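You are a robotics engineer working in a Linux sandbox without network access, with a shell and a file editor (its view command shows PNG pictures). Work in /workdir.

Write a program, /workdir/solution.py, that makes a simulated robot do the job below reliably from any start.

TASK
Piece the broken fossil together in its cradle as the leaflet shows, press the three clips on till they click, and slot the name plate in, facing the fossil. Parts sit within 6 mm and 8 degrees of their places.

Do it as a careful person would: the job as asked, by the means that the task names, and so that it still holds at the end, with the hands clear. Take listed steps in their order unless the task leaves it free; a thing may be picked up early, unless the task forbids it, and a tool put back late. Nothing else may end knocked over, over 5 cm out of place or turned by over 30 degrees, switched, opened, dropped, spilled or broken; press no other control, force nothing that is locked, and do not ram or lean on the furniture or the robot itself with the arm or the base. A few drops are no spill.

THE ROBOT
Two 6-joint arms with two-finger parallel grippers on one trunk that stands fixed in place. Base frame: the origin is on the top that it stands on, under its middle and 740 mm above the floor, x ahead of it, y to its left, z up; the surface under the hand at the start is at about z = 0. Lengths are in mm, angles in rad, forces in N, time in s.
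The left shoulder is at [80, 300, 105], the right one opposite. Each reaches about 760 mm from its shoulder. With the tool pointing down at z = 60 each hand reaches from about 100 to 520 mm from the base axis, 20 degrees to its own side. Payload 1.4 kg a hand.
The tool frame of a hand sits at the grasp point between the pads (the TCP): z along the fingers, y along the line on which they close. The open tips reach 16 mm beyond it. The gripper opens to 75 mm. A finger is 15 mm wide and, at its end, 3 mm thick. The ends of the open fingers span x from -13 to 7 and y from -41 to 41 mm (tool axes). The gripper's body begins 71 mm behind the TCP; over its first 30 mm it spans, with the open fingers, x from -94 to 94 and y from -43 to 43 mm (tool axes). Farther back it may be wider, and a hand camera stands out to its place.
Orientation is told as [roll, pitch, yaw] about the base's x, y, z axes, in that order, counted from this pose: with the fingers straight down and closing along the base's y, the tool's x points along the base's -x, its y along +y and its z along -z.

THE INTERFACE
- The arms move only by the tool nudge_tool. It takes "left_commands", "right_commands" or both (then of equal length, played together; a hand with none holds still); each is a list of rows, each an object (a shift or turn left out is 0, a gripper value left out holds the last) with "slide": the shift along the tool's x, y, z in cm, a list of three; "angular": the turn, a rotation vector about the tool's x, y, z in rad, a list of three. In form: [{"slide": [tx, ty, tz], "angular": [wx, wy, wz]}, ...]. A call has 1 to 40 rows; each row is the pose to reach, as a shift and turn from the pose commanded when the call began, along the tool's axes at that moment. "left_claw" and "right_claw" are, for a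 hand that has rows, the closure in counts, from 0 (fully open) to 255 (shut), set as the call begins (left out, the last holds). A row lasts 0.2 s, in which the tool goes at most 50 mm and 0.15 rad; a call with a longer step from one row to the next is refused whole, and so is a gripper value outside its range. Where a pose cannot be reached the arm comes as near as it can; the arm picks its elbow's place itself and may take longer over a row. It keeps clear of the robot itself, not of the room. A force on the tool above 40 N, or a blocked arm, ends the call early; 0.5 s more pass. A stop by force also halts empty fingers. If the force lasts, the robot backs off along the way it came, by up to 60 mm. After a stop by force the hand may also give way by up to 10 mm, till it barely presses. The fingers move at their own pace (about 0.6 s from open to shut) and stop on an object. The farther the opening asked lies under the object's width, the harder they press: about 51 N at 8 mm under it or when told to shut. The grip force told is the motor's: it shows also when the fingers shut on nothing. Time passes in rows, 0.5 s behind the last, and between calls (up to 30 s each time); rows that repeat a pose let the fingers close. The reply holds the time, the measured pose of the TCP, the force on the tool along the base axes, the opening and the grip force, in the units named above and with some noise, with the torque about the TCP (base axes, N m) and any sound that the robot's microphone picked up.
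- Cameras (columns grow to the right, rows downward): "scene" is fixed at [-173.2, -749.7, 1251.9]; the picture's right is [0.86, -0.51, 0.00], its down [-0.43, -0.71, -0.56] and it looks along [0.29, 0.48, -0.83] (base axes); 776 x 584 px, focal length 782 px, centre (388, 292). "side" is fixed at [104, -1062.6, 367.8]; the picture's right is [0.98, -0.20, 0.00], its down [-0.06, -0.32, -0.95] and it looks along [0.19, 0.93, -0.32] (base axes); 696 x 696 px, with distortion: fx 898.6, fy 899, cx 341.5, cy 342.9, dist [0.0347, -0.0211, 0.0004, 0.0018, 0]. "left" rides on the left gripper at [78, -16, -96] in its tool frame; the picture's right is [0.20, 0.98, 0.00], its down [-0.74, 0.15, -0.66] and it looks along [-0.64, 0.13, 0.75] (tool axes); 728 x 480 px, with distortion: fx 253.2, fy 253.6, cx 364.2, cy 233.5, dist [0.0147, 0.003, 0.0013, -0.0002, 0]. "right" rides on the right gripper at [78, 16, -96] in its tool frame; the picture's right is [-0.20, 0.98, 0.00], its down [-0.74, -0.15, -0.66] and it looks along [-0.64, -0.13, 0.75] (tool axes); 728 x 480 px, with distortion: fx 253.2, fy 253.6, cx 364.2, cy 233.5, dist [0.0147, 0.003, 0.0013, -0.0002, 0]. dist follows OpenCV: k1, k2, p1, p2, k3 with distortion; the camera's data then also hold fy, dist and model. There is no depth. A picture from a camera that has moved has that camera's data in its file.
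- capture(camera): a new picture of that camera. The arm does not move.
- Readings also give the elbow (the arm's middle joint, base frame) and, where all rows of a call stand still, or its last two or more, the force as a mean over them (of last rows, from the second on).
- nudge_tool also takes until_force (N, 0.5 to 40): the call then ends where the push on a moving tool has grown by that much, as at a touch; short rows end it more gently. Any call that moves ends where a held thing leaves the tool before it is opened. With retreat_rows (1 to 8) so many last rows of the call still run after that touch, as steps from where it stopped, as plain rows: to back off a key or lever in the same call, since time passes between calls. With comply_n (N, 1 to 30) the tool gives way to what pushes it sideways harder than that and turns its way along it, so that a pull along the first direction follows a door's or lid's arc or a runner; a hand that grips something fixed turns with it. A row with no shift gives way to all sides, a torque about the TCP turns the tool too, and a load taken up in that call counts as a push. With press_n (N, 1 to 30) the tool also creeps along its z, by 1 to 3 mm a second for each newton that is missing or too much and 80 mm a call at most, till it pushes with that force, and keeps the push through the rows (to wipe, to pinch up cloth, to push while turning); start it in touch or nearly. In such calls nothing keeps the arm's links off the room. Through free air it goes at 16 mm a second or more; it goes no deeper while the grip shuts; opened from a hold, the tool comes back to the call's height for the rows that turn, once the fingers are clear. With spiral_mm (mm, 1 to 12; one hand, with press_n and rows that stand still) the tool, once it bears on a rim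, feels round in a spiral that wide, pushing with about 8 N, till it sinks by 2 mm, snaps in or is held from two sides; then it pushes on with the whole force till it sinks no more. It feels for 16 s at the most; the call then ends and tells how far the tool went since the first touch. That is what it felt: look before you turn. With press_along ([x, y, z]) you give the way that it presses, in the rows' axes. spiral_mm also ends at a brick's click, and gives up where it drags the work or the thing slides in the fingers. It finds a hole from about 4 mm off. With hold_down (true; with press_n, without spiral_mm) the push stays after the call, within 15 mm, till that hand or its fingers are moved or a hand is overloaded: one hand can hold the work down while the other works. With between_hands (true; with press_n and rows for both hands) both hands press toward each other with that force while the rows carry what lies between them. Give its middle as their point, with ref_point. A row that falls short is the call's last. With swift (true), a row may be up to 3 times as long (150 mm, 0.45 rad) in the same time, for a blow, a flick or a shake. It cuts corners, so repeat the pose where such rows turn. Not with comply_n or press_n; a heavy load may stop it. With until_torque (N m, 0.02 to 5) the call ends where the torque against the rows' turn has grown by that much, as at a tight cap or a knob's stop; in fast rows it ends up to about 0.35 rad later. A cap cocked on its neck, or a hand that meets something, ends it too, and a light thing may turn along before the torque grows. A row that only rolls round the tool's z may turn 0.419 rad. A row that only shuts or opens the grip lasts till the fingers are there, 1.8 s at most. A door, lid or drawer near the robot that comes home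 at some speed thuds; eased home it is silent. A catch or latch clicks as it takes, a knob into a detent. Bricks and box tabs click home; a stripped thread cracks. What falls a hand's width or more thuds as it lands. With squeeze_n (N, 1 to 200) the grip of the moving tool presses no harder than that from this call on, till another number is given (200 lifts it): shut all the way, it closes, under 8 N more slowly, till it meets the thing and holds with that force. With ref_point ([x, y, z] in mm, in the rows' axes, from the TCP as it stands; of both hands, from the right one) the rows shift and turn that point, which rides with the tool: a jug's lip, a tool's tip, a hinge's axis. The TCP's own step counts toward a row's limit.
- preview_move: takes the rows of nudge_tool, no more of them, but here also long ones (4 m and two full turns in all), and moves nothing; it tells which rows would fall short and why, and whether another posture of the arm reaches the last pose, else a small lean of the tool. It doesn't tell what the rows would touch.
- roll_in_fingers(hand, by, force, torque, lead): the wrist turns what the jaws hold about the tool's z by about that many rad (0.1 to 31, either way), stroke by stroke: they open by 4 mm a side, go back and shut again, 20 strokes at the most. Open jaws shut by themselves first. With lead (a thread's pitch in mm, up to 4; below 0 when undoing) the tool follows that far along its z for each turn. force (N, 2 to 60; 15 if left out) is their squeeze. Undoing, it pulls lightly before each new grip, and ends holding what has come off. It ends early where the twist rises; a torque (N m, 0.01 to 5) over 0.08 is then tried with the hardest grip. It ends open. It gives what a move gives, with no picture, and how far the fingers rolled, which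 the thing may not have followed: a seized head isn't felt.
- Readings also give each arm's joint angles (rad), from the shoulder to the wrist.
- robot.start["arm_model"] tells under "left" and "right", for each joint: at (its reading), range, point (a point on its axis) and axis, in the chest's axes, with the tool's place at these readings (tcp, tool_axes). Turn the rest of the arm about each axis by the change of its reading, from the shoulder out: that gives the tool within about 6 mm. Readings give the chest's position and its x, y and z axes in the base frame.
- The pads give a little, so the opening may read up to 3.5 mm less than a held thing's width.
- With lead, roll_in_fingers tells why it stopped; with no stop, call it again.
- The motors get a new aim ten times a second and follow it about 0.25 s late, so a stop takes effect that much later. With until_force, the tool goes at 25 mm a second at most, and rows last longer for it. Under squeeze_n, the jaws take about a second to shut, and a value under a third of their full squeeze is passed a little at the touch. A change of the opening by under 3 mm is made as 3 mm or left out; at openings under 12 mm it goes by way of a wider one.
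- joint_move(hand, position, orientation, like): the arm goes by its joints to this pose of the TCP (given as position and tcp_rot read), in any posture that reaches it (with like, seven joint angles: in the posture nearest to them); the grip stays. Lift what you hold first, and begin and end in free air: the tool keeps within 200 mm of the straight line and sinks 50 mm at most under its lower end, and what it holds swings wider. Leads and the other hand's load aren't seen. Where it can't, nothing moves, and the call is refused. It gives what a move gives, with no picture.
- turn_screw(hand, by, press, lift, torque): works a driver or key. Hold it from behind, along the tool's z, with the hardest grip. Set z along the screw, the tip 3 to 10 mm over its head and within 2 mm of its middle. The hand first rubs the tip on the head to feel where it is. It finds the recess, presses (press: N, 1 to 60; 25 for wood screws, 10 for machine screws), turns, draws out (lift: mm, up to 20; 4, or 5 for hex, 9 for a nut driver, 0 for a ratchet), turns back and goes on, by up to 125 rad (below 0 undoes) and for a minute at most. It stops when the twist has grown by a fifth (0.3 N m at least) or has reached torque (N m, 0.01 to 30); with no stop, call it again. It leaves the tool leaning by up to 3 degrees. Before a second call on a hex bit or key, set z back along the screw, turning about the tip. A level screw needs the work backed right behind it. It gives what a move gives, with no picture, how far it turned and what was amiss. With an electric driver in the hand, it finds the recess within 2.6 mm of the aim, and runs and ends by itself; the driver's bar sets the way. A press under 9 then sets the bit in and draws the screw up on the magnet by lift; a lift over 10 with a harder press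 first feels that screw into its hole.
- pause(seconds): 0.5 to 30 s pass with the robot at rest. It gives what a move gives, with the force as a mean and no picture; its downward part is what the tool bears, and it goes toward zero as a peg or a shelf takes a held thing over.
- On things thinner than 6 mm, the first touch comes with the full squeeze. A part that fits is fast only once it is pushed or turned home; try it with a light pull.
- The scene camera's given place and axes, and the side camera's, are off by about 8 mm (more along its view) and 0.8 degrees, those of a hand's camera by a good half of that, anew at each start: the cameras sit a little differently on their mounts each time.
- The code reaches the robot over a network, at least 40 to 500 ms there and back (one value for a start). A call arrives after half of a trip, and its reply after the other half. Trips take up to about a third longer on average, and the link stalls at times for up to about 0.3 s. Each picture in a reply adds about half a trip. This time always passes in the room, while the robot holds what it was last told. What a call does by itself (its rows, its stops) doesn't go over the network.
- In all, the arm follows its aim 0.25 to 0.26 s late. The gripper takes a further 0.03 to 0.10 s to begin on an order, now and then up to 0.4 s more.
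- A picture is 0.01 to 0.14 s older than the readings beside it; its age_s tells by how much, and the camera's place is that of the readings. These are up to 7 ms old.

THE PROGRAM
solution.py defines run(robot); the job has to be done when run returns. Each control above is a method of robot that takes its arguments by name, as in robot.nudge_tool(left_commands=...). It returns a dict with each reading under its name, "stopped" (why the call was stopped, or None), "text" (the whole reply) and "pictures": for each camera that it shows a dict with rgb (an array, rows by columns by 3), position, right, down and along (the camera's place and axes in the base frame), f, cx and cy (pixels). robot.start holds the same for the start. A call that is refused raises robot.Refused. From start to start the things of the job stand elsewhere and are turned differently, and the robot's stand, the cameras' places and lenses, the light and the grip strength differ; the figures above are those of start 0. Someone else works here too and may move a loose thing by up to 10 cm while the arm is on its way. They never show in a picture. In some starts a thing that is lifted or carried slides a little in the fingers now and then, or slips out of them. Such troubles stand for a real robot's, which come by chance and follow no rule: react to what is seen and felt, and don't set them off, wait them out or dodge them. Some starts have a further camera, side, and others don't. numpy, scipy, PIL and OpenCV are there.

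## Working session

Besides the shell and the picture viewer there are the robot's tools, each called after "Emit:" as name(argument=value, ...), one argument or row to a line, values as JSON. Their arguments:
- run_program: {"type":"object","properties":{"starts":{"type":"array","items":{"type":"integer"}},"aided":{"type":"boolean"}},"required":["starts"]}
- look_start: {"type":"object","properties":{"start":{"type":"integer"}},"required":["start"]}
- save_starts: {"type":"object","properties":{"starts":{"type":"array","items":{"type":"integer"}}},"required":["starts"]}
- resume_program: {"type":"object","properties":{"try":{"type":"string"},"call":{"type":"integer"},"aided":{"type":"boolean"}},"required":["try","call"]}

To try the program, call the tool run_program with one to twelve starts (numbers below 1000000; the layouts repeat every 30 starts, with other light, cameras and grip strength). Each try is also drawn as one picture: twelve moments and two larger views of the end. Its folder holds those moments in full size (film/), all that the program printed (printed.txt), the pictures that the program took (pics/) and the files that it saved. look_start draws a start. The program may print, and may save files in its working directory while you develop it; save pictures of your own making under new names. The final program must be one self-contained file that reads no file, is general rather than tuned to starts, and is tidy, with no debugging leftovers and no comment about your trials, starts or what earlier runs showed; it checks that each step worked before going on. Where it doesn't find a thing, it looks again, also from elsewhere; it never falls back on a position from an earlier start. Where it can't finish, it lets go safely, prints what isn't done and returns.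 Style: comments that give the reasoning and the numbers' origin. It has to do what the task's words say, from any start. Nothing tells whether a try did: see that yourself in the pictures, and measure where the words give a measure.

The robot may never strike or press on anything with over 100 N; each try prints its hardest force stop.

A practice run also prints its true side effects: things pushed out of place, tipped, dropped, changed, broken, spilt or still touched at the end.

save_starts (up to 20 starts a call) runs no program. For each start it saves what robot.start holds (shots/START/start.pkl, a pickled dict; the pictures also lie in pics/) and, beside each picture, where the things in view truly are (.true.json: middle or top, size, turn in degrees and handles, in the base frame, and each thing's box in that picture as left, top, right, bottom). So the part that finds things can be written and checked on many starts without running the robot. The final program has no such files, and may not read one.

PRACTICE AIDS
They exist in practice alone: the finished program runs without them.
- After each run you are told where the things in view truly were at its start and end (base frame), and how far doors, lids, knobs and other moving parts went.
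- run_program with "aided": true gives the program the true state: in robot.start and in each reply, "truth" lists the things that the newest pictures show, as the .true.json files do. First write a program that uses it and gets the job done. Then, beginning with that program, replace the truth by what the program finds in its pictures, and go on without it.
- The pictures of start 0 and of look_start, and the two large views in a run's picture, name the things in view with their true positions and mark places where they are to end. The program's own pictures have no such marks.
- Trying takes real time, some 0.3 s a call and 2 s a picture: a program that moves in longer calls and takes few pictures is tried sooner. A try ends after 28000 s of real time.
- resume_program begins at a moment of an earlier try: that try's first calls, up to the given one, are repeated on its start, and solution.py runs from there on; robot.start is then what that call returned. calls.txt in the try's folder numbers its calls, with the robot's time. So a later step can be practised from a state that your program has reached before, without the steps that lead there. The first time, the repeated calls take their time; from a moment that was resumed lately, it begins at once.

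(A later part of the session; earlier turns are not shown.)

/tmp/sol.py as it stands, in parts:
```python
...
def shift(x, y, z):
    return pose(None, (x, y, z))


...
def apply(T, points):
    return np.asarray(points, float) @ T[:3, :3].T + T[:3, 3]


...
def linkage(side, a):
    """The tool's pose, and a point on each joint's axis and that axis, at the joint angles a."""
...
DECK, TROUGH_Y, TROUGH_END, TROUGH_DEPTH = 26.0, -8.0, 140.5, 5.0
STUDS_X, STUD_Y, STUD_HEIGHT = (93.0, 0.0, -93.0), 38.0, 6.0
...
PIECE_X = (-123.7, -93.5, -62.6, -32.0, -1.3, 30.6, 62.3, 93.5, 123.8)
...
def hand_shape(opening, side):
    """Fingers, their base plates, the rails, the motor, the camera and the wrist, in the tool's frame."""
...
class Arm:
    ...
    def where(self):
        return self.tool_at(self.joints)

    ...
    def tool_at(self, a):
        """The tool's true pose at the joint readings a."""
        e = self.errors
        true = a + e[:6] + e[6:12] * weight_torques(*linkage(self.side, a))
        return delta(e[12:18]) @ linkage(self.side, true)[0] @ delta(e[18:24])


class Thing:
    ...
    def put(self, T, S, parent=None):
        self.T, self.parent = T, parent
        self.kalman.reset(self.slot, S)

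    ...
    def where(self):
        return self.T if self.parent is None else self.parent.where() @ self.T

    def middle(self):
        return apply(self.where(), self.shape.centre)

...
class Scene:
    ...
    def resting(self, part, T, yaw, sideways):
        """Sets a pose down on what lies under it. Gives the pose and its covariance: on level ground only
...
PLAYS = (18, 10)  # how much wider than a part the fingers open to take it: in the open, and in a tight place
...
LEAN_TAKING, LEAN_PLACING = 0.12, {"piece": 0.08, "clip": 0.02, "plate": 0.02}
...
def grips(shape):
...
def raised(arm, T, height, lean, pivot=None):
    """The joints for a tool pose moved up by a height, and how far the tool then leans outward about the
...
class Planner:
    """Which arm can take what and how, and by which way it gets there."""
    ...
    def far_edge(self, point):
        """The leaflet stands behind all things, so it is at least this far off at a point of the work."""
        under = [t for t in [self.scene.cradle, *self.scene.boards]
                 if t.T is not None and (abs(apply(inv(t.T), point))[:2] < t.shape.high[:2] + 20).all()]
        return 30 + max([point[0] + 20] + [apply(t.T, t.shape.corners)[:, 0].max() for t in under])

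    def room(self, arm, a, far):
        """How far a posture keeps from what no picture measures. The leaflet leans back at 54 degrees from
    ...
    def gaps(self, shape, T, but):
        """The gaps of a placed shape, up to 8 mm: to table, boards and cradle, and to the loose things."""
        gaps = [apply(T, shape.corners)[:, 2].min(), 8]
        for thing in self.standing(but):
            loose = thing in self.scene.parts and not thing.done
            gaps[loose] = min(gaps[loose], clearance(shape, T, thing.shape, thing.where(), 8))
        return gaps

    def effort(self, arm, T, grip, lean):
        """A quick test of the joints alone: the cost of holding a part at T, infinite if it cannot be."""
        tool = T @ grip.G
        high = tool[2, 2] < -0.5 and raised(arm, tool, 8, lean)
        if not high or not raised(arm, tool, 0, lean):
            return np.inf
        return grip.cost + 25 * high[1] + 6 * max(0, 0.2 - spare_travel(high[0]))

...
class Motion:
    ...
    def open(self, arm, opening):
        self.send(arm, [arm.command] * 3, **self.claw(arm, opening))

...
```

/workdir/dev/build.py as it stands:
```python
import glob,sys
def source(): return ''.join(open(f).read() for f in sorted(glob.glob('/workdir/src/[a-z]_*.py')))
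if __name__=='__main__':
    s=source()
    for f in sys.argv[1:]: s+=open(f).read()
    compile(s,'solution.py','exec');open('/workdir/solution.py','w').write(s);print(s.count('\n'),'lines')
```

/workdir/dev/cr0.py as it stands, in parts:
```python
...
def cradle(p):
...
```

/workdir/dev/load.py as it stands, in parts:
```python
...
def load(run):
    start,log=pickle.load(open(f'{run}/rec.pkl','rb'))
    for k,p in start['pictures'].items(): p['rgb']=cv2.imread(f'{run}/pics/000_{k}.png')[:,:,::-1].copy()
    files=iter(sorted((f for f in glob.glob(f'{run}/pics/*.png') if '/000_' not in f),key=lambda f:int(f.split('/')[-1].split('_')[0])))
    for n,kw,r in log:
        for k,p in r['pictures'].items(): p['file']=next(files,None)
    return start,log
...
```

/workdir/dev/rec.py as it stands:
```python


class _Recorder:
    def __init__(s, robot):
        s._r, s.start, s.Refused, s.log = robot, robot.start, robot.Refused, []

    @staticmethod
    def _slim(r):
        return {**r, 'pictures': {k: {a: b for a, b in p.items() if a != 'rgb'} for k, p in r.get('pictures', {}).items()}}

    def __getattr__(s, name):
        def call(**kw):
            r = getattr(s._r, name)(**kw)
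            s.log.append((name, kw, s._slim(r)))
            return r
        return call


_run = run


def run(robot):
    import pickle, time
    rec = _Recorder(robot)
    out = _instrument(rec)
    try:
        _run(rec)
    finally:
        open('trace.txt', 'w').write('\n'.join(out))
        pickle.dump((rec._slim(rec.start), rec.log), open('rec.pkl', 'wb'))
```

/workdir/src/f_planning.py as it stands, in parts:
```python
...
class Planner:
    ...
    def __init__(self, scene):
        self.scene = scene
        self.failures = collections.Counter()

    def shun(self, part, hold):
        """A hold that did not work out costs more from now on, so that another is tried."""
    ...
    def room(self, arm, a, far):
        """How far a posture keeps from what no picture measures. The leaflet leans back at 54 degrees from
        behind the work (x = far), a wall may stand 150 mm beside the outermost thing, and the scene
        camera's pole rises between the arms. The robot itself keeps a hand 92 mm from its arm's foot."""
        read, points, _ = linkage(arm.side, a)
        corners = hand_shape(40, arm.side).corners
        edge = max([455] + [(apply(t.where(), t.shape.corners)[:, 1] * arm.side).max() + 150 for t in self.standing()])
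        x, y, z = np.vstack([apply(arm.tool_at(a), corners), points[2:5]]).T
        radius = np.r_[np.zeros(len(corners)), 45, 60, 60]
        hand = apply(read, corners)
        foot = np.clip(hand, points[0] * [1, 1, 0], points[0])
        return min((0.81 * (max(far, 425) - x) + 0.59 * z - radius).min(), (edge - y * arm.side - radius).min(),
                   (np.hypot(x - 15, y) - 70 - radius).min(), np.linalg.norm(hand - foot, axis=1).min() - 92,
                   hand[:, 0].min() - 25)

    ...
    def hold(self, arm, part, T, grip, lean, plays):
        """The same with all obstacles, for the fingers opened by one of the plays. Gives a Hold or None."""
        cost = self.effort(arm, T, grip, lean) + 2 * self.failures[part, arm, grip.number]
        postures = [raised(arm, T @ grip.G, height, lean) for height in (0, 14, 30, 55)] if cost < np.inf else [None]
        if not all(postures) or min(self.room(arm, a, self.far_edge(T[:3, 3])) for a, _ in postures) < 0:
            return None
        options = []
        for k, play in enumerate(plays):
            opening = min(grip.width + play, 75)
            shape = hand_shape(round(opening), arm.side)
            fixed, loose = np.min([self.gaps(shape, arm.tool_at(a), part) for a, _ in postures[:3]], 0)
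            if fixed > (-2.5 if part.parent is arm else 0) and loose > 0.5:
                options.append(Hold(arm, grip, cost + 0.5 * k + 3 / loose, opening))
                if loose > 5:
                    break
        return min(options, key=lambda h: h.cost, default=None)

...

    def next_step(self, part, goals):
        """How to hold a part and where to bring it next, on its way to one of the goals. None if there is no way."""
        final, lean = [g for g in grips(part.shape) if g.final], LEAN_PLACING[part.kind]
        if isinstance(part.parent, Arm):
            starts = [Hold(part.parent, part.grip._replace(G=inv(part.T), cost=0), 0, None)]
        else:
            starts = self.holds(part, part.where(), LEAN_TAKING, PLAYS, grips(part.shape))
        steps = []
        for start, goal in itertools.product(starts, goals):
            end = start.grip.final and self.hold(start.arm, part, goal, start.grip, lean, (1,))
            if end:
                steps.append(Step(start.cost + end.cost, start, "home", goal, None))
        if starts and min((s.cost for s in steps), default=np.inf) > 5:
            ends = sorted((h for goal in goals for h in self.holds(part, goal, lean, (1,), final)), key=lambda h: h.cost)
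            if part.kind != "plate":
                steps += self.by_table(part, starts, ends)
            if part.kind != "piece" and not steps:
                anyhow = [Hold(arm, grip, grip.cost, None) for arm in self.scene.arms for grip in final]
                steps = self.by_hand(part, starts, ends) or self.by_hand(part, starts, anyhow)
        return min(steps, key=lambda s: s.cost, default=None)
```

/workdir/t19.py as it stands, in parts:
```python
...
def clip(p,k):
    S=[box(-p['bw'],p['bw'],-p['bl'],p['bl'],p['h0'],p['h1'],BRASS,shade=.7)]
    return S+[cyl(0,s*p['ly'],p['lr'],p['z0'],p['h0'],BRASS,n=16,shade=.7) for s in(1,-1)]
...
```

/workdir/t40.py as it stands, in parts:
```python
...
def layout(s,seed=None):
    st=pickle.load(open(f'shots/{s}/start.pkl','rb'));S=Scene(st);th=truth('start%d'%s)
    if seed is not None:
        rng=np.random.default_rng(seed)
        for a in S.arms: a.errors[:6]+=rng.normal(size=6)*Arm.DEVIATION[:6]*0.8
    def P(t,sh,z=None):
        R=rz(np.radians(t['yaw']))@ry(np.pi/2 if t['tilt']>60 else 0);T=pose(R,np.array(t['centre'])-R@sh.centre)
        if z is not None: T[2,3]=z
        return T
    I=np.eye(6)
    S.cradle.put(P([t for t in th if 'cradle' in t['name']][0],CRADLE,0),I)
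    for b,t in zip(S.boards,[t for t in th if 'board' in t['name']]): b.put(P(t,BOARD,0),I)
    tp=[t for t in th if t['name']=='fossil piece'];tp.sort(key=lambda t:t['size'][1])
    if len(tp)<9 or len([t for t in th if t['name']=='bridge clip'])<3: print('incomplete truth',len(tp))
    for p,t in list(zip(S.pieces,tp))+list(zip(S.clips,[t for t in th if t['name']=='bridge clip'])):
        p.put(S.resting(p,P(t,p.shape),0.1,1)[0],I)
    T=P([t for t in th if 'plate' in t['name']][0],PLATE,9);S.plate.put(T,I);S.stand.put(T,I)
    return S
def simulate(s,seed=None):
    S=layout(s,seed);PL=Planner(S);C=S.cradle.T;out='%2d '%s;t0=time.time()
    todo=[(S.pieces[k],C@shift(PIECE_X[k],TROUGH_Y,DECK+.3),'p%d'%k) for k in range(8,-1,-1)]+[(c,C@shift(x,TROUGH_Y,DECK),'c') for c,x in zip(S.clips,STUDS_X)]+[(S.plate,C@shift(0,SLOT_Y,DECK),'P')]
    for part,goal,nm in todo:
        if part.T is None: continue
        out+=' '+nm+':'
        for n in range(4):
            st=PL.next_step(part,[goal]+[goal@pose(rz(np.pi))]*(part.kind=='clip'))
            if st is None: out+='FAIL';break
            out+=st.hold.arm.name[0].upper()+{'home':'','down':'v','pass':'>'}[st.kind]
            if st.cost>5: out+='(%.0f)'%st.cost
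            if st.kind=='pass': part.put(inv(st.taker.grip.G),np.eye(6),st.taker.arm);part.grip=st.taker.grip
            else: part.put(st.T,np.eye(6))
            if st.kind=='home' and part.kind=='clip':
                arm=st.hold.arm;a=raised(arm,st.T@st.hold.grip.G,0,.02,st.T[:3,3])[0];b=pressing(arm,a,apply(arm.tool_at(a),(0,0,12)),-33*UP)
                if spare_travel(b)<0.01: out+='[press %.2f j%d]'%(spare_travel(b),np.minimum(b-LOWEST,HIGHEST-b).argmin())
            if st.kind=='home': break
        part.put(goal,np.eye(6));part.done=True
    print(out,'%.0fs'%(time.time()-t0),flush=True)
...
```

```bash
cd /workdir && cat > t53.py <<'E'
from t40 import *
def why(PL,arm,part,T,grip,lean,plays):
    cost=PL.effort(arm,T,grip,lean)
    if cost==np.inf: return 'reach'
    postures=[raised(arm,T@grip.G,h,lean) for h in (0,14,30,55)]
    if not all(postures): return 'raise'
    r=min(PL.room(arm,a,PL.far_edge(T[:3,3])) for a,_ in postures)
    if r<0: return 'room%.0f'%r
    sh=hand_shape(round(min(grip.width+plays[-1],75)),arm.side)
    return 'gap'+str(np.min([PL.gaps(sh,arm.tool_at(a),part) for a,_ in postures[:3]],0).round(1))
for s,name,k in ((3,'clips',0),(14,'clips',1),(8,'pieces',5),(8,'pieces',0)):
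    S=layout(s);PL=Planner(S);C=S.cradle.T
    part=getattr(S,name)[k]
    print(s,part.name,part.middle(),'cradle',C[:3,3],np.degrees(np.arctan2(C[1,0],C[0,0])))
    for j in range(9):
        if name=='clips' or j>k: S.pieces[j].put(C@shift(PIECE_X[j],TROUGH_Y,DECK+.3),np.eye(6));S.pieces[j].done=True
    if name=='clips':
        for j in range(k): S.clips[j].put(C@shift(STUDS_X[j],TROUGH_Y,DECK),np.eye(6));S.clips[j].done=True
    goal=C@(shift(STUDS_X[k],TROUGH_Y,DECK) if name=='clips' else shift(PIECE_X[k],TROUGH_Y,DECK+.3))
    print(' goal',goal[:3,3])
    import collections
    for arm in S.arms:
        print('  take',arm.name,dict(collections.Counter(why(PL,arm,part,part.where(),g,LEAN_TAKING,PLAYS) for g in grips(part.shape))))
        print('  put ',arm.name,dict(collections.Counter(why(PL,arm,part,goal,g,LEAN_PLACING[part.kind],(1,)) for g in grips(part.shape) if g.final)))
E
python t53.py
```

```text
3 clip 1 [ 217.  -526.     9.7] cradle [ 296. -171.    0.] -155.0
 goal [ 208.33 -203.05   26.  ]
  take left {'reach': 98}
  put  left {'reach': 27, 'gap[3.2 8. ]': 1, 'gap[4.1 8. ]': 1, 'gap[3.4 8. ]': 1}
  take right {'reach': 75, 'gap[-2.7  8. ]': 9, 'gap[-2.6  8. ]': 8, 'gap[-2.5  8. ]': 4, 'gap[-2.4  2.9]': 1, 'gap[-2.5  5.8]': 1}
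  put  right {'gap[3.2 8. ]': 2, 'gap[3.3 8. ]': 1, 'gap[3.1 8. ]': 2, 'gap[3.4 8. ]': 9, 'gap[2.9 8. ]': 2, 'gap[4.6 8. ]': 4, 'gap[4.3 8. ]': 2, 'reach': 1, 'gap[3.5 8. ]': 3, 'gap[3.6 8. ]': 2, 'gap[4.1 8. ]': 1, 'gap[3.7 8. ]': 1}
14 clip 2 [ 278.  -554.     9.7] cradle [ 323. -181.    0.] -117.0
 goal [ 315.87 -177.37   26.  ]
  take left {'reach': 98}
  put  left {'reach': 27, 'gap[3.3 8. ]': 1, 'gap[5.7 8. ]': 1, 'gap[3.6 8. ]': 1}
  take right {'reach': 79, 'gap[-2.7  8. ]': 8, 'gap[-2.6  8. ]': 5, 'gap[-2.5  8. ]': 5, 'gap[-2.6  7.2]': 1}
  put  right {'reach': 10, 'gap[3.5 8. ]': 5, 'gap[3.3 8. ]': 1, 'gap[3.4 8. ]': 1, 'gap[3.1 8. ]': 1, 'gap[5.5 8. ]': 3, 'gap[5.4 8. ]': 1, 'gap[5.7 8. ]': 1, 'gap[3.6 8. ]': 3, 'gap[3.7 8. ]': 2, 'gap[3.8 8. ]': 2}
8 piece 4 from the wide end [135.   242.    10.42] cradle [ 238. -143.    0.] 167.0
 goal [ 209.98 -128.32   26.3 ]
  take left {'room-64': 1, 'room-58': 1, 'room-49': 1, 'room-39': 1, 'room-28': 1, 'room-19': 1, 'room-17': 1, 'room-14': 2, 'reach': 5, 'room-62': 1, 'room-66': 1, 'room-57': 2, 'room-59': 1, 'room-81': 1, 'room-53': 1, 'room-50': 1, 'room-68': 1, 'room-69': 1}
  put  left {'reach': 8, 'gap[-0.  8.]': 1, 'gap[-0.2  8. ]': 1, 'room-8': 1, 'room-26': 1, 'gap[0.4 8. ]': 1, 'gap[1.1 8. ]': 1, 'gap[1.8 8. ]': 1, 'gap[2.4 8. ]': 1, 'gap[2.9 8. ]': 1, 'gap[2. 8.]': 1}
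  take right {'room-50': 1, 'room-44': 1, 'reach': 17, 'room-43': 1, 'room-53': 1, 'room-63': 1, 'room-80': 1, 'room-14': 1}
  put  right {'reach': 3, 'gap[1.1 8. ]': 2, 'gap[-0.  8.]': 2, 'gap[-0.2  8. ]': 1, 'room-1': 1, 'room-21': 1, 'gap[0.4 8. ]': 1, 'gap[1.8 8. ]': 1, 'gap[2.4 8. ]': 1, 'gap[2.9 8. ]': 2, 'gap[3. 8.]': 2, 'gap[3.1 8. ]': 1}
8 piece 9 from the wide end [135.   130.    10.42] cradle [ 238. -143.    0.] 167.0
 goal [ 360.33 -163.03   26.3 ]
  take left {'gap[-1.6  8. ]': 5, 'gap[-1.7  8. ]': 1, 'room-14': 1, 'room-37': 1, 'room-50': 1, 'room-62': 1, 'reach': 7, 'room-1': 1, 'gap[-1.5  8. ]': 2, 'gap[-1.4  8. ]': 2, 'gap[-1.3  8. ]': 1, 'room-20': 1}
  put  left {'reach': 16, 'gap[2. 8.]': 1, 'gap[1.9 8. ]': 1}
  take right {'reach': 13, 'room-44': 1, 'room-39': 1, 'room-31': 1, 'room-19': 1, 'room-7': 1, 'room-6': 1, 'gap[-1.6  8. ]': 1, 'room-1': 1, 'room-42': 1, 'gap[-1.5  8. ]': 1, 'gap[-1.4  8. ]': 1}
  put  right {'reach': 11, 'gap[2. 8.]': 1, 'gap[2.6 8. ]': 1, 'gap[2.8 8. ]': 1, 'gap[2.5 8. ]': 1, 'gap[2.9 8. ]': 3}
```

```bash
cd /workdir && cat dev/x2.py; cat runs/013_start3/printed.txt | head -70; grep -n "TEXT" runs/012_start3/trace.txt | head -5
```

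```text
def _jobrun(self):
    import pickle
    rng = np.random.default_rng(1)
    m, out = self.motion, []
    for arm, (x, y, yaw, pitch) in zip(self.scene.arms * 2, [(330, 120, -0.5, 0), (300, -120, 1.2, 0.2), (400, 300, 0.3, -0.3), (240, -300, -0.6, 0)]):
        T0 = pose(rz(yaw) @ ry(pitch) @ DOWN, (x, y, 105))
        P = lambda d, h: joint_angles(arm.side, shift(d[0], d[1], h) @ T0)
        m.go(arm, P((0, 0), 0))
        for mode in range(5):
            for k in range(8):
                d = rng.uniform(-1.5, 1.5, 2)
                up, dn = P(d, 6), P(d, 0)
                s = np.array([1, 0, 0, 0, 1, 1.0])
                if mode == 0: rows = [up, up, (up + dn) / 2, dn, dn]
                if mode == 1: rows = [up + 0.014 * s, up + 0.014 * s, up, (up + dn) / 2, dn, dn]
                if mode == 2: rows = [up] * 2 + [(up + dn) / 2] + [dn] * 10
                if mode == 3: rows = [up] + [dn + a * (-1) ** i for i, a in enumerate((0.014, 0.012, 0.01, 0.008, 0.006, 0.004, 0.002))] + [dn]
                if mode == 4: rows = [up] + [dn + a * (-1) ** i for i, a in enumerate((0.009, 0.007, 0.005, 0.003)) for _ in (0, 1)] + [dn]
                m.send(arm, rows)
                out.append((arm.name, x, mode, dn, arm.joints.copy()))
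        m.send(arm, [P((0, 0), 30)] * 2); m.send(arm, [P((0, 0), 15), P((0, 0), 0)])
        for k in range(10):
            out.append((arm.name, x, 9, arm.command, arm.joints.copy()))
            m.send(arm, [arm.command])
    probes = []
    for arm in self.scene.arms:
        m.park(arm)
    for arm in self.scene.arms:
        base = inv(linkage(arm.side, arm.command)[0])
        n = 0
        while n < 260:
            r, b = rng.uniform(70, 290), rng.uniform(-1.75, 0.7) * arm.side
            T = pose(rz(b) @ ry(rng.uniform(-0.65, 0.5)) @ rx(rng.uniform(-0.4, 0.4)) @ rz(rng.uniform(-2, 2)) @ DOWN, arm_foot(arm.side) * [1, 1, 0] + (r * math.cos(b), r * math.sin(b), rng.uniform(20, 150)))
            a = joint_angles(arm.side, T)
            if spare_travel(a) < 0.03: continue
            n += 1
            D = base @ T
            try:
                text = self.robot.preview_move(**{arm.name + "_commands": [{"slide": (D[:3, 3] / 10).tolist(), "angular": turn_vector(D[:3, :3]).tolist()}]})["text"]
            except self.robot.Refused as e:
                text = "REFUSED " + str(e)
            probes.append((arm.side, a, text))
    pickle.dump((out, probes), open("x2.pkl", "wb"))


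Job.run = _jobrun
```

View /workdir/shots/8/pics/000_scene.png

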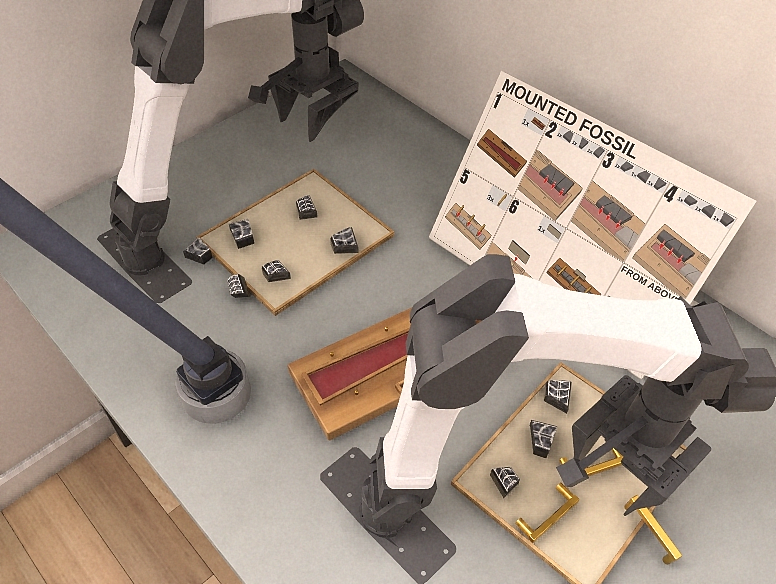

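```bash
cd /workdir && cat > t54.py <<'E'
from dev.load import *
import collections,re
P=[]
for r in glob.glob('runs/013*'): P+=pickle.load(open(r+'/x2.pkl','rb'))[1]
print(collections.Counter(re.sub(r'[-\d.]+','N',t)[:230] for s,a,t in P).most_common(12))
rows=[]
for s,a,t in P:
    read,points,_=linkage(s,a);hand=apply(read,hand_shape(40,s).corners)
    foot=np.clip(hand,points[0]*[1,1,0],points[0])
    rows.append((np.linalg.norm(hand-foot,axis=1).min(),hand[:,0].min(),'itself' in t or 'own' in t))
rows=np.array(rows);m=rows[:,1]>25
for lo in range(20,130,6):
    k=m&(rows[:,0]>=lo)&(rows[:,0]<lo+6);print(lo,k.sum(),int(rows[k,2].sum()))
E
python t54.py
```

```text
[('every row is in reach', 671), ("left hand would fall short: row N (row N: the arm would meet the robot's body; short by N mm and N rad; no clear posture reaches the last pose from here; it does with the tool turned by [N, N, N] rad about the base axes)", 96), ("right hand would fall short: row N (row N: the arm would meet the robot's body; short by N mm and N rad; no clear posture reaches the last pose from here; it does with the tool turned by [N, N, N] rad about the base axes)", 79), ("right hand would fall short: row N (row N: the arm would meet the robot's body; short by N mm and N rad; no clear posture reaches the last pose from here)", 68), ("left hand would fall short: row N (row N: the arm would meet the robot's body; short by N mm and N rad; no clear posture reaches the last pose from here)", 46), ("left hand would fall short: row N (row N: the arm would meet the robot's body; short by N mm and N rad; another posture of the arm reaches the last pose)", 28), ("right hand would fall short: row N (row N: the arm would meet the robot's body; short by N mm and N rad; another posture of the arm reaches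 the last pose)", 24), ('right hand would fall short: row N (row N: joint N at its end (N is at the shoulder); short by N mm and N rad; another posture of the arm reaches the last pose)', 12), ('left hand would fall short: row N (row N: joint N at its end (N is at the shoulder); short by N mm and N rad; another posture of the arm reaches the last pose)', 4), ('right hand would fall short: row N (row N: joint N at its end (N is at the shoulder); short by N mm and N rad; no clear posture reaches the last pose from here; it does with the tool turned by [N, N, N] rad about the base axes)', 4), ('right hand would fall short: row N (row N: joint N at its end (N is at the shoulder); short by N mm and N rad; no clear posture reaches the last pose from here)', 3), ('left hand would fall short: row N (row N: joint N at its end (N is at the shoulder); short by N mm and N rad; no clear posture reaches the last pose from here)', 2)]
20 10 0
26 8 0
32 12 0
38 16 0
44 14 0
50 14 0
56 14 0
62 20 0
68 18 0
74 28 0
80 28 0
86 26 0
92 22 0
98 20 0
104 22 0
110 18 0
116 28 0
122 28 0
128 20 0
```

```bash
cd /workdir && sed -i "s/'itself' in t or 'own' in t/'body' in t/" t54.py && cat >> t54.py <<'E'
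# which points of the hand matter, and how tall is the foot
from scipy.optimize import minimize
D=[]
for s,a,t in P:
    if 'at its end' in t: continue
    read,points,_=linkage(s,a)
    D.append((s,a,apply(read,hand_shape(40,s).skin)-points[0]*[1,1,0],'body' in t,points-points[0]*[1,1,0],t))
hs=hand_shape(40,1)
for s,a,h,b,pts,t in sorted(D,key=lambda d:np.hypot(*d[2][:,:2].T).min()):
    r=np.hypot(*h[:,:2].T);i=r.argmin()
    if (not b and r[i]<85) or (b and r[i]>80 and (h[:,0]+60).min()>25): print(s,b,'%.0f'%r[i],h[i].round(),hand_shape(40,s).skin[i].round(),a.round(2),t[-150:-60] if b else '')
E
python t54.py | tail -n +2 | cut -c1-200 | head -90
```

```text
20 10 10
26 8 8
32 12 12
38 16 16
44 14 14
50 14 10
56 14 10
62 20 12
68 18 12
74 28 16
80 28 6
86 26 4
92 22 2
98 20 0
104 22 0
110 18 0
116 28 0
122 28 0
128 20 0
-1 False 1 [  1.   0. 186.] [  72.   37. -103.] [ 0.65 -0.88  0.75 -0.28 -0.42  0.07] 
-1 False 1 [  1.   0. 186.] [  72.   37. -103.] [ 0.65 -0.88  0.75 -0.28 -0.42  0.07] 
1 False 2 [  2.  -1. 212.] [ 78.   5. -97.] [ 0.38 -0.73  0.65 -0.17 -0.18 -0.05] 
1 False 2 [  2.  -1. 212.] [ 78.   5. -97.] [ 0.38 -0.73  0.65 -0.17 -0.18 -0.05] 
1 False 5 [  2.  -4. 304.] [  -8.  -36. -200.] [-0.36 -0.96  0.77 -0.24 -0.07 -0.67] 
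1 False 5 [  2.  -4. 304.] [  -8.  -36. -200.] [-0.36 -0.96  0.77 -0.24 -0.07 -0.67] 
-1 False 7 [  4.   5. 207.] [ 109.   34. -101.] [ 0.57 -0.5   0.61 -0.22  0.47  0.41] 
-1 False 7 [  4.   5. 207.] [ 109.   34. -101.] [ 0.57 -0.5   0.61 -0.22  0.47  0.41] 
1 False 16 [ 15.   6. 198.] [   6.   18. -101.] [-0.16 -1.16  0.84 -0.19  0.26  0.51] 
1 False 16 [ 15.   6. 198.] [   6.   18. -101.] [-0.16 -1.16  0.84 -0.19  0.26  0.51] 
1 False 16 [ 16.  -0. 275.] [ -80.  -36. -200.] [ 0.25 -0.96  0.92 -0.34 -0.38 -2.  ] 
1 False 16 [ 16.  -0. 275.] [ -80.  -36. -200.] [ 0.25 -0.96  0.92 -0.34 -0.38 -2.  ] 
1 False 22 [ 22.  -3. 225.] [  78.  -37. -129.] [-1.4  -0.76  0.68 -0.33  0.06 -0.44] 
1 False 22 [ 22.  -3. 225.] [  78.  -37. -129.] [-1.4  -0.76  0.68 -0.33  0.06 -0.44] 
-1 False 22 [  2.  22. 198.] [ 100.   -5. -109.] [ 0.1  -0.45  0.79 -0.26  0.03 -0.18] 
-1 False 22 [  2.  22. 198.] [ 100.   -5. -109.] [ 0.1  -0.45  0.79 -0.26  0.03 -0.18] 
-1 False 24 [ 19.  14. 192.] [ 109.   12. -101.] [ 0.31 -0.47  0.65 -0.33  0.39  0.2 ] 
-1 False 24 [ 19.  14. 192.] [ 109.   12. -101.] [ 0.31 -0.47  0.65 -0.33  0.39  0.2 ] 
1 False 30 [ 21. -21. 193.] [106.   5. -98.] [-0.06 -0.21  0.74 -0.21  0.29  0.31] 
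1 False 30 [ 21. -21. 193.] [106.   5. -98.] [-0.06 -0.21  0.74 -0.21  0.29  0.31] 
-1 False 33 [ 15. -29. 165.] [ 96.  37. -86.] [-0.41 -0.41  0.73 -0.29  0.34  0.62] 
-1 False 33 [ 15. -29. 165.] [ 96.  37. -86.] [-0.41 -0.41  0.73 -0.29  0.34  0.62] 
-1 False 34 [ 31.  12. 172.] [ 109.   -5. -101.] [-0.23 -0.3   0.75 -0.36 -0.25 -0.27] 
-1 False 34 [ 31.  12. 172.] [ 109.   -5. -101.] [-0.23 -0.3   0.75 -0.36 -0.25 -0.27] 
1 False 38 [ 38.  -2. 243.] [ 109.    5. -101.] [ 0.71 -0.3   0.52 -0.1  -0.02  0.2 ] 
1 False 38 [ 38.  -2. 243.] [ 109.    5. -101.] [ 0.71 -0.3   0.52 -0.1  -0.02  0.2 ] 
1 False 41 [ 36. -19. 221.] [ 109.  -34. -101.] [-0.27 -0.16  0.59 -0.18 -0.14 -0.22] 
1 False 41 [ 36. -19. 221.] [ 109.  -34. -101.] [-0.27 -0.16  0.59 -0.18 -0.14 -0.22] 
1 False 42 [ 30. -29. 240.] [ 109.  -34. -101.] [-0.57 -0.26  0.45 -0.14  0.1  -0.12] 
1 False 42 [ 30. -29. 240.] [ 109.  -34. -101.] [-0.57 -0.26  0.45 -0.14  0.1  -0.12] 
-1 False 42 [  6. -42. 205.] [ 109.   37. -101.] [-0.36 -0.42  0.63 -0.27  0.03  0.49] 
-1 False 42 [  6. -42. 205.] [ 109.   37. -101.] [-0.36 -0.42  0.63 -0.27  0.03  0.49] 
1 False 42 [  3.  42. 166.] [  66.  -37. -114.] [ 0.69 -0.74  0.88 -0.44 -0.2  -0.7 ] 
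1 False 42 [  3.  42. 166.] [  66.  -37. -114.] [ 0.69 -0.74  0.88 -0.44 -0.2  -0.7 ] 
-1 False 44 [ 35. -26. 198.] [ -12.   36. -200.] [-0.23 -0.88  1.2  -0.7   0.07  1.16] 
1 False 45 [ 44. -13. 252.] [ 109.  -26. -101.] [-0.22 -0.24  0.4  -0.1   0.11 -0.11] 
1 False 45 [ 44. -13. 252.] [ 109.  -26. -101.] [-0.22 -0.24  0.4  -0.1   0.11 -0.11] 
-1 False 46 [ 29. -36. 149.] [102.  37. -92.] [-0.25 -0.33  0.76 -0.38  0.39  0.66] 
-1 False 46 [ 29. -36. 149.] [102.  37. -92.] [-0.25 -0.33  0.76 -0.38  0.39  0.66] 
1 False 46 [ 46.  -4. 215.] [  78.  -37. -129.] [-1.08 -0.47  0.82 -0.35  0.38 -0.5 ] 
1 False 46 [ 46.  -4. 215.] [  78.  -37. -129.] [-1.08 -0.47  0.82 -0.35  0.38 -0.5 ] 
1 False 48 [ 34. -34. 172.] [ 109.  -37. -101.] [-0.6  -0.53  0.66 -0.53 -0.2  -0.26] 
1 False 48 [ 34. -34. 172.] [ 109.  -37. -101.] [-0.6  -0.53  0.66 -0.53 -0.2  -0.26] 
1 False 49 [ 15.  47. 129.] [ 109.  -37. -101.] [ 0.75 -0.56  0.82 -0.6  -0.37 -0.57] 
1 False 49 [ 15.  47. 129.] [ 109.  -37. -101.] [ 0.75 -0.56  0.82 -0.6  -0.37 -0.57] 
1 False 50 [  2. -50. 184.] [ 109.  -26. -101.] [-1.33 -0.47  0.61 -0.47 -0.07 -0.14] 
1 False 50 [  2. -50. 184.] [ 109.  -26. -101.] [-1.33 -0.47  0.61 -0.47 -0.07 -0.14] 
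1 False 51 [-11. -50. 149.] [ 109.  -37. -101.] [-1.63 -0.67  0.75 -0.67 -0.08 -0.22] 
1 False 51 [-11. -50. 149.] [ 109.  -37. -101.] [-1.63 -0.67  0.75 -0.67 -0.08 -0.22] 
1 False 51 [ 50.  -9. 251.] [ 109.    5. -101.] [ 0.65 -0.23  0.53 -0.07 -0.18  0.21] 
1 False 51 [ 50.  -9. 251.] [ 109.    5. -101.] [ 0.65 -0.23  0.53 -0.07 -0.18  0.21] 
-1 False 53 [ 14.  51. 272.] [  -8.   36. -200.] [ 1.48 -0.82  0.88 -0.58 -0.05  1.  ] 
-1 False 53 [ 14.  51. 272.] [  -8.   36. -200.] [ 1.48 -0.82  0.88 -0.58 -0.05  1.  ] 
1 False 53 [-36. -39. 203.] [ 109.    5. -101.] [-1.37 -0.42  0.61 -0.26  0.13  0.38] 
1 False 53 [-36. -39. 203.] [ 109.    5. -101.] [-1.37 -0.42  0.61 -0.26  0.13  0.38] 
1 False 55 [ 55.  -3. 152.] [ 85. -37. -91.] [-0.94 -0.56  0.81 -0.4  -0.16 -0.71] 
1 False 55 [ 55.  -3. 152.] [ 85. -37. -91.] [-0.94 -0.56  0.81 -0.4  -0.16 -0.71] 
-1 False 57 [ 43.  38. 225.] [ 109.   37. -101.] [ 0.56 -0.22  0.46 -0.23  0.28  0.3 ] 
-1 False 57 [ 43.  38. 225.] [ 109.   37. -101.] [ 0.56 -0.22  0.46 -0.23  0.28  0.3 ] 
-1 False 58 [ 56. -14. 206.] [  78.   37. -129.] [ 0.64 -0.57  0.8  -0.51 -0.48  0.54] 
-1 False 58 [ 56. -14. 206.] [  78.   37. -129.] [ 0.64 -0.57  0.8  -0.51 -0.48  0.54] 
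-1 False 59 [ 39.  44. 211.] [ 109.   37. -101.] [ 1.68 -0.37  0.58 -0.36 -0.49  0.33] 
-1 False 59 [ 39.  44. 211.] [ 109.   37. -101.] [ 1.68 -0.37  0.58 -0.36 -0.49  0.33] 
1 False 59 [ 42. -42. 179.] [ 109.    5. -101.] [-0.65  0.02  0.69 -0.35 -0.17  0.01] 
1 False 59 [ 42. -42. 179.] [ 109.    5. -101.] [-0.65  0.02  0.69 -0.35 -0.17  0.01] 
1 False 59 [ 48. -35. 210.] [  -8.   36. -200.] [-0.39 -0.85  1.11 -0.88  0.23  0.91] 
1 False 59 [ 48. -35. 210.] [  -8.   36. -200.] [-0.39 -0.85  1.11 -0.88  0.23  0.91] 
-1 False 59 [ 43.  41. 283.] [  -8.  -36. -200.] [ 0.72 -0.78  0.83 -0.59  0.27 -1.02] 
-1 False 59 [ 43.  41. 283.] [  -8.  -36. -200.] [ 0.72 -0.78  0.83 -0.59  0.27 -1.02] 
-1 False 59 [ 32. -50. 179.] [ 94.  37. -83.] [-0.2  -0.22  0.67 -0.16  0.29  0.77] 
-1 False 59 [ 32. -50. 179.] [ 94.  37. -83.] [-0.2  -0.22  0.67 -0.16  0.29  0.77] 
```

```bash
cd /workdir && python - <<'E'
from dev.ed import *
F='f_planning.py'
sub(F,"        self.failures = collections.Counter()\n","        self.failures = collections.Counter()\n        self.daring = 0  # raised only where no other way is left: it narrows the margins that are mere caution\n")
sub(F,"The robot itself keeps a hand 92 mm from its arm's foot.\"\"\"","The robot itself stops a hand 50 to 92 mm from its arm's foot.\"\"\"")
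sub(F,"""                   (np.hypot(x - 15, y) - 70 - radius).min(), np.linalg.norm(hand - foot, axis=1).min() - 92,
                   hand[:, 0].min() - 25)""","""                   (np.hypot(x - 15, y) - 70 - radius).min(), hand[:, 0].min() - 25,
                   np.linalg.norm(hand - foot, axis=1).min() - 92 + 12 * self.daring)""")
sub(F,"if fixed > (-2.5 if part.parent is arm else 0) and loose > 0.5:","if fixed > (-2.5 if part.parent is arm else -1.2 * self.daring) and loose > 0.5:")
sub(F,'''    def next_step(self, part, goals):
        """How to hold a part and where to bring it next, on its way to one of the goals. None if there is no way."""
''','''    def best_step(self, part, goals):
''')
sub(F,"""        return min(steps, key=lambda s: s.cost, default=None)
""",'''        return min(steps, key=lambda s: s.cost, default=None)

    def next_step(self, part, goals):
        """How to hold a part and where to bring it next, on its way to one of the goals. None if there is no way."""
        for self.daring in range(4):
            step = self.best_step(part, goals)
            if step is not None:
                return step
        return None
''')
sub('./t40.py',"        p.put(S.resting(p,P(t,p.shape),0.1,1)[0],I)","        T=S.resting(p,P(t,p.shape),0.1,1)[0];T[2,3]=max(T[2,3],P(t,p.shape)[2,3]-1);p.put(T,I)")
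sub('./t40.py',"            if st.cost>5:","            if PL.daring: out+='D%d'%PL.daring\n            if st.cost>5:")
E
export OMP_NUM_THREADS=1; python t40.py 3 8 14; python dev/build.py dev/trace.py dev/rec.py
```

```text
 3  p8:LvR p7:R p6:R p5:R p4:R p3:LvR p2:R p1:R p0:R c:R>L c:R>L c:R>L P:R 13s
 8  p8:L p7:R p6:L p5:LD2 p4:R p3:R p2:L p1:R p0:LvR c:R>L c:R c:R>L P:R 9s
14  p8:R p7:R p6:R p5:R p4:R p3:L p2:L p1:R p0:L c:R c:R>L c:R>L P:R 3s
1933 lines
```

Emit:
run_program(
  starts=[16,4,7,3],
  aided=true,
)

```text
start 16: the program ran to its end; ended at 624 s after 399 calls; force stops 0; side effects: none; picture: runs/014_start16/film.png
truly, at the start (base frame, mm): fossil cradle middle [301.0, 19.0, 18.0], turned 13.0 degrees; fossil piece middle [328.0, 207.0, 20.0], turned -79.0 degrees; fossil piece middle [263.0, -264.0, 20.0], turned 125.0 degrees; fossil piece middle [281.0, 269.0, 20.0], turned 114.0 degrees; fossil piece middle [263.0, 196.0, 20.0], turned 172.0 degrees; fossil piece middle [410.0, -301.0, 20.0], turned -77.0 degrees; fossil piece middle [234.0, 336.0, 20.0], turned -98.0 degrees; fossil piece middle [415.0, 180.0, 20.0], turned 87.0 degrees; fossil piece middle [326.0, -312.0, 20.0], turned -54.0 degrees; fossil piece middle [343.0, 280.0, 20.0], turned 41.0 degrees; name plate middle [415.0, -408.0, 32.0], turned -95.0 degrees; bridge clip middle [192.0, -400.0, 21.0], turned -158.0 degrees; bridge clip middle [284.0, -393.0, 25.0], turned 175.0 degrees; bridge clip middle [365.0, -400.0, 15.0], turned 20.0 degrees; shard board middle [328.0, 260.0, 6.0], turned -91.0 degrees; clip board middle [325.0, -350.0, 9.0], turned -95.0 degrees
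truly, at the end (base frame, mm): fossil cradle middle [301.0, 19.0, 18.0], turned 13.0 degrees; fossil piece middle [328.0, 207.0, 20.0], turned -79.0 degrees; fossil piece middle [263.0, -264.0, 20.0], turned 125.0 degrees; fossil piece middle [247.0, -2.0, 37.0], turned 13.0 degrees; fossil piece middle [280.0, 7.0, 37.0], turned 13.0 degrees; fossil piece middle [305.0, 11.0, 37.0], turned 13.0 degrees; fossil piece middle [337.0, 20.0, 37.0], turned 13.0 degrees; fossil piece middle [368.0, 25.0, 37.0], turned 13.0 degrees; fossil piece middle [393.0, 33.0, 37.0], turned 13.0 degrees; fossil piece middle [424.0, 39.0, 37.0], turned 13.0 degrees; name plate middle [415.0, -408.0, 32.0], turned -95.0 degrees; bridge clip middle [192.0, -399.0, 21.0], turned -159.0 degrees; bridge clip middle [284.0, -393.0, 25.0], turned 175.0 degrees; bridge clip middle [365.0, -400.0, 15.0], turned 13.0 degrees; clip board middle [325.0, -350.0, 9.0], turned -95.0 degrees; shard board middle [328.0, 260.0, 6.0], turned -91.0 degrees
39 Trying again: the piece 1 from the wide end is not under the fingers.
42 Trying again: the piece 1 from the wide end is not where it was.
398 Stopping: the piece 7 from the wide end could not be put in.
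399 Not done: piece 7 from the wide end, piece 8 from the wide end, piece 9 from the wide end, clip 1, clip 2, clip 3, name plate

start 4: the program ran to its end; ended at 699 s after 416 calls; force stops 0; side effects: none; picture: runs/014_start4/film.png
truly, at the start (base frame, mm): fossil cradle middle [278.0, 103.0, 18.0], turned -154.0 degrees; fossil piece middle [308.0, 315.0, 20.0], turned 63.0 degrees; fossil piece middle [332.0, -264.0, 20.0], turned 58.0 degrees; fossil piece middle [380.0, 442.0, 20.0], turned 138.0 degrees; fossil piece middle [235.0, 330.0, 20.0], turned -79.0 degrees; fossil piece middle [411.0, -178.0, 20.0], turned -72.0 degrees; fossil piece middle [253.0, 415.0, 20.0], turned -127.0 degrees; fossil piece middle [402.0, 330.0, 20.0], turned 133.0 degrees; fossil piece middle [331.0, -199.0, 20.0], turned -66.0 degrees; fossil piece middle [314.0, 420.0, 20.0], turned 177.0 degrees; name plate middle [425.0, -285.0, 32.0], turned -90.0 degrees; bridge clip middle [276.0, -348.0, 21.0], turned 131.0 degrees; bridge clip middle [153.0, -174.0, 6.0], turned -175.0 degrees; bridge clip middle [462.0, -265.0, 21.0], turned -162.0 degrees; clip board middle [330.0, -235.0, 9.0], turned -90.0 degrees; shard board middle [337.0, 368.0, 6.0], turned -89.0 degrees
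truly, at the end (base frame, mm): fossil cradle middle [278.0, 103.0, 18.0], turned -154.0 degrees; fossil piece middle [308.0, 316.0, 20.0], turned 63.0 degrees; fossil piece middle [352.0, 148.0, 37.0], turned -155.0 degrees; fossil piece middle [327.0, 134.0, 37.0], turned -154.0 degrees; fossil piece middle [296.0, 119.0, 37.0], turned -154.0 degrees; fossil piece middle [273.0, 110.0, 37.0], turned -154.0 degrees; fossil piece middle [244.0, 94.0, 37.0], turned -154.0 degrees; fossil piece middle [215.0, 82.0, 37.0], turned -154.0 degrees; fossil piece middle [191.0, 69.0, 37.0], turned -154.0 degrees; fossil piece middle [163.0, 57.0, 37.0], turned -154.0 degrees; name plate middle [425.0, -285.0, 32.0], turned -90.0 degrees; bridge clip middle [277.0, -348.0, 21.0], turned 131.0 degrees; bridge clip middle [153.0, -174.0, 6.0], turned -175.0 degrees; bridge clip middle [462.0, -265.0, 21.0], turned -162.0 degrees; shard board middle [337.0, 368.0, 6.0], turned -89.0 degrees; clip board middle [330.0, -235.0, 9.0], turned -90.0 degrees
414 Stopping: the piece 8 from the wide end could not be put in.
416 Not done: piece 8 from the wide end, piece 9 from the wide end, clip 1, clip 2, clip 3, name plate

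start 7: the program ran to its end; ended at 958 s after 497 calls; force stops 0; side effects: none; picture: runs/014_start7/film.png
truly, at the start (base frame, mm): fossil cradle middle [385.0, -128.0, 18.0], turned -96.0 degrees; fossil piece middle [275.0, 252.0, 20.0], turned -94.0 degrees; fossil piece middle [234.0, -357.0, 20.0], turned 60.0 degrees; fossil piece middle [437.0, 246.0, 20.0], turned 0.0 degrees; fossil piece middle [258.0, 117.0, 20.0], turned 20.0 degrees; fossil piece middle [412.0, -371.0, 20.0], turned -69.0 degrees; fossil piece middle [222.0, 270.0, 20.0], turned -178.0 degrees; fossil piece middle [411.0, 133.0, 20.0], turned 73.0 degrees; fossil piece middle [330.0, -375.0, 20.0], turned -63.0 degrees; fossil piece middle [343.0, 220.0, 20.0], turned -20.0 degrees; name plate middle [432.0, -476.0, 32.0], turned -87.0 degrees; bridge clip middle [230.0, -515.0, 21.0], turned -55.0 degrees; bridge clip middle [354.0, -434.0, 15.0], turned 86.0 degrees; bridge clip middle [391.0, -520.0, 21.0], turned -159.0 degrees; shard board middle [321.0, 188.0, 6.0], turned -98.0 degrees; clip board middle [335.0, -432.0, 9.0], turned -87.0 degrees
truly, at the end (base frame, mm): fossil cradle middle [384.0, -128.0, 18.0], turned -96.0 degrees; fossil piece middle [275.0, 252.0, 20.0], turned -94.0 degrees; fossil piece middle [385.0, -41.0, 37.0], turned -96.0 degrees; fossil piece middle [384.0, -71.0, 37.0], turned -96.0 degrees; fossil piece middle [380.0, -104.0, 37.0], turned -96.0 degrees; fossil piece middle [375.0, -129.0, 37.0], turned -96.0 degrees; fossil piece middle [374.0, -162.0, 37.0], turned -96.0 degrees; fossil piece middle [368.0, -193.0, 37.0], turned -96.0 degrees; fossil piece middle [367.0, -220.0, 37.0], turned -96.0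 degrees; fossil piece middle [363.0, -250.0, 37.0], turned -96.0 degrees; name plate middle [432.0, -476.0, 32.0], turned -87.0 degrees; bridge clip middle [231.0, -516.0, 21.0], turned -55.0 degrees; bridge clip middle [354.0, -434.0, 15.0], turned 85.0 degrees; bridge clip middle [392.0, -519.0, 21.0], turned -158.0 degrees; clip board middle [335.0, -432.0, 9.0], turned -87.0 degrees; shard board middle [321.0, 188.0, 6.0], turned -98.0 degrees
37 Trying again: the piece 1 from the wide end is not where it was.
63 Trying again: the piece 1 from the wide end slipped out.
92 Trying again: the piece 2 from the wide end is not where it was.
94 Trying again: the piece 2 from the wide end is not where it was.
96 Trying again: the piece 2 from the wide end is not where it was.
170 Trying again: the piece 4 from the wide end slipped out.
496 Stopping: the piece 8 from the wide end could not be put in.
497 Not done: piece 8 from the wide end, piece 9 from the wide end, clip 1, clip 2, clip 3, name plate

start 3: the program ran to its end; ended at 779 s after 450 calls; force stops 0; side effects: none; picture: runs/014_start3/film.png
truly, at the start (base frame, mm): fossil cradle middle [296.0, -171.0, 18.0], turned -155.0 degrees; fossil piece middle [305.0, 93.0, 20.0], turned 175.0 degrees; fossil piece middle [242.0, -414.0, 20.0], turned -111.0 degrees; fossil piece middle [412.0, 165.0, 20.0], turned -151.0 degrees; fossil piece middle [237.0, 206.0, 20.0], turned 122.0 degrees; fossil piece middle [388.0, -389.0, 20.0], turned 177.0 degrees; fossil piece middle [229.0, 137.0, 20.0], turned 176.0 degrees; fossil piece middle [385.0, 54.0, 20.0], turned -91.0 degrees; fossil piece middle [305.0, -411.0, 20.0], turned -157.0 degrees; fossil piece middle [317.0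, 165.0, 20.0], turned -111.0 degrees; name plate middle [417.0, -524.0, 32.0], turned -91.0 degrees; bridge clip middle [217.0, -526.0, 15.0], turned 8.0 degrees; bridge clip middle [227.0, -608.0, 6.0], turned -97.0 degrees; bridge clip middle [356.0, -549.0, 15.0], turned -99.0 degrees; clip board middle [323.0, -471.0, 9.0], turned -91.0 degrees; shard board middle [310.0, 115.0, 6.0], turned -97.0 degrees
truly, at the end (base frame, mm): fossil cradle middle [296.0, -171.0, 18.0], turned -155.0 degrees; fossil piece middle [305.0, 93.0, 20.0], turned 175.0 degrees; fossil piece middle [371.0, -127.0, 37.0], turned -155.0 degrees; fossil piece middle [345.0, -140.0, 37.0], turned -155.0 degrees; fossil piece middle [314.0, -155.0, 37.0], turned -155.0 degrees; fossil piece middle [290.0, -164.0, 37.0], turned -155.0 degrees; fossil piece middle [261.0, -180.0, 37.0], turned -155.0 degrees; fossil piece middle [232.0, -191.0, 37.0], turned -155.0 degrees; fossil piece middle [209.0, -205.0, 37.0], turned -155.0 degrees; fossil piece middle [181.0, -217.0, 37.0], turned -155.0 degrees; name plate middle [417.0, -524.0, 32.0], turned -91.0 degrees; bridge clip middle [217.0, -526.0, 15.0], turned -10.0 degrees; bridge clip middle [227.0, -608.0, 6.0], turned -97.0 degrees; bridge clip middle [356.0, -549.0, 15.0], turned -96.0 degrees; clip board middle [323.0, -471.0, 9.0], turned -91.0 degrees; shard board middle [310.0, 115.0, 6.0], turned -97.0 degrees
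448 Stopping: the piece 8 from the wide end could not be put in.
450 Not done: piece 8 from the wide end, piece 9 from the wide end, clip 1, clip 2, clip 3, name plate
```

```bash
cd /workdir && cat > tr <<'E'
#!/bin/bash
# tr RUN FROM TO : trace lines between call numbers, without routine sightings
awk -v a=${2:-0} -v b=${3:-99999} '$1>=a && $1<=b' runs/$1/trace.txt | grep -v -E "see (cradle|board) True" | cut -c1-${W:-170}
E
chmod +x tr; ./tr 014_start4 36 260 | grep -E "INSTALL|HOME|ENTERED|hop|press" | head -90
```

```text
 51     hop [0.0 0.3 -0.1][-0.7 0.9 0.6] F [-0.6 0.5 -0.2]
 52   ENTERED piece 1
 53     press [-2.3 -1.0 -1.0] miss [-0.6 1.2 0.3] [-0.2 0.4 0.3] F [3.1 0.6 0.3] spare 0.37
 57   HOME piece 1 from the wide end True [0.4 0.7 -0.2][-0.2 -0.1 0.0]
 57 ==== INSTALL piece 2 from the wide end t=104
 74     hop [-0.0 0.2 0.1][-0.3 -1.0 3.8] F [0.0 2.5 1.8]
 75     hop [0.0 0.1 0.1][0.3 0.2 -0.1] F [-0.3 1.3 0.4]
 76   ENTERED piece 2
 77     press [-2.3 -1.0 -1.0] miss [-2.2 -1.0 0.6] [-0.1 0.5 -0.2] F [1.4 -0.3 -1.1] spare 0.30
 81   HOME piece 2 from the wide end True [-0.1 -0.0 0.0][1.3 0.1 0.7]
 81 ==== INSTALL piece 3 from the wide end t=148
 98     hop [0.3 0.0 0.1][0.7 0.7 1.2] F [0.7 -1.5 -0.1]
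 99   ENTERED piece 1
100     press [-2.3 -1.0 -1.0] miss [-1.4 0.9 0.6] [-0.3 0.1 0.4] F [1.9 1.2 -0.6] spare 0.38
104   HOME piece 3 from the wide end True [-0.8 -1.5 0.6][0.8 -0.7 -0.6]
104 ==== INSTALL piece 4 from the wide end t=189
120     hop [0.0 0.0 -0.4][0.3 0.3 0.2] F [0.6 -0.8 0.0]
121   ENTERED piece 1
122     press [-2.3 -1.0 -1.0] miss [-1.6 1.1 0.5] [-0.4 0.6 0.4] F [0.3 2.5 0.8] spare 0.36
126   HOME piece 4 from the wide end True [-0.1 -0.2 0.2][1.9 -0.1 0.1]
126 ==== INSTALL piece 5 from the wide end t=225
143     hop [-0.1 -0.2 -0.1][0.4 -0.2 -0.1] F [1.3 3.6 1.2]
144   ENTERED piece 1
145     press [-2.3 -1.0 -1.0] miss [-2.1 -1.1 -0.3] [0.1 0.7 0.1] F [1.3 -1.1 -1.5] spare 0.25
149   HOME piece 5 from the wide end True [-0.6 0.3 -0.3][3.3 0.3 0.2]
149 ==== INSTALL piece 6 from the wide end t=267
165     hop [0.3 0.0 -0.1][0.2 0.0 1.3] F [-0.3 0.1 0.3]
166   ENTERED piece 1
167     press [-2.3 -1.0 -1.0] miss [-1.9 0.1 1.4] [-0.2 0.5 0.3] F [2.3 0.9 1.4] spare 0.32
171   HOME piece 6 from the wide end True [-0.0 0.5 -0.0][4.2 -0.1 1.2]
171 ==== INSTALL piece 7 from the wide end t=308
187     hop [0.3 0.3 0.2][-0.9 1.0 1.7] F [-0.2 0.5 -0.3]
188   ENTERED piece 1
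189     press [-2.3 -1.0 -1.0] miss [-2.5 0.4 1.2] [-0.1 0.7 0.1] F [1.8 1.2 0.7] spare 0.30
193   HOME piece 7 from the wide end True [-0.2 -0.4 0.1][4.6 -0.4 0.9]
193 ==== INSTALL piece 8 from the wide end t=344
228     hop [0.2 0.3 -0.1][-0.1 0.1 1.4] F [-0.3 0.4 0.3]
229   ENTERED piece 1
230     press [-2.3 -1.0 -1.0] miss [-2.6 0.7 0.6] [-0.3 0.5 0.4] F [2.7 0.4 1.1] spare 0.27
234   HOME piece 8 from the wide end False [-0.4 0.1 -0.2][5.8 -1.0 0.4]
251     hop [0.3 0.1 0.1][0.2 -0.2 1.3] F [0.2 0.2 1.4]
252   ENTERED piece 1
253     press [-2.3 -1.0 -1.0] miss [-3.5 0.5 1.7] [-0.3 0.7 0.2] F [1.7 -1.1 1.5] spare 0.25
257   HOME piece 8 from the wide end False [-0.7 0.9 -0.2][7.0 -1.0 1.6]
```

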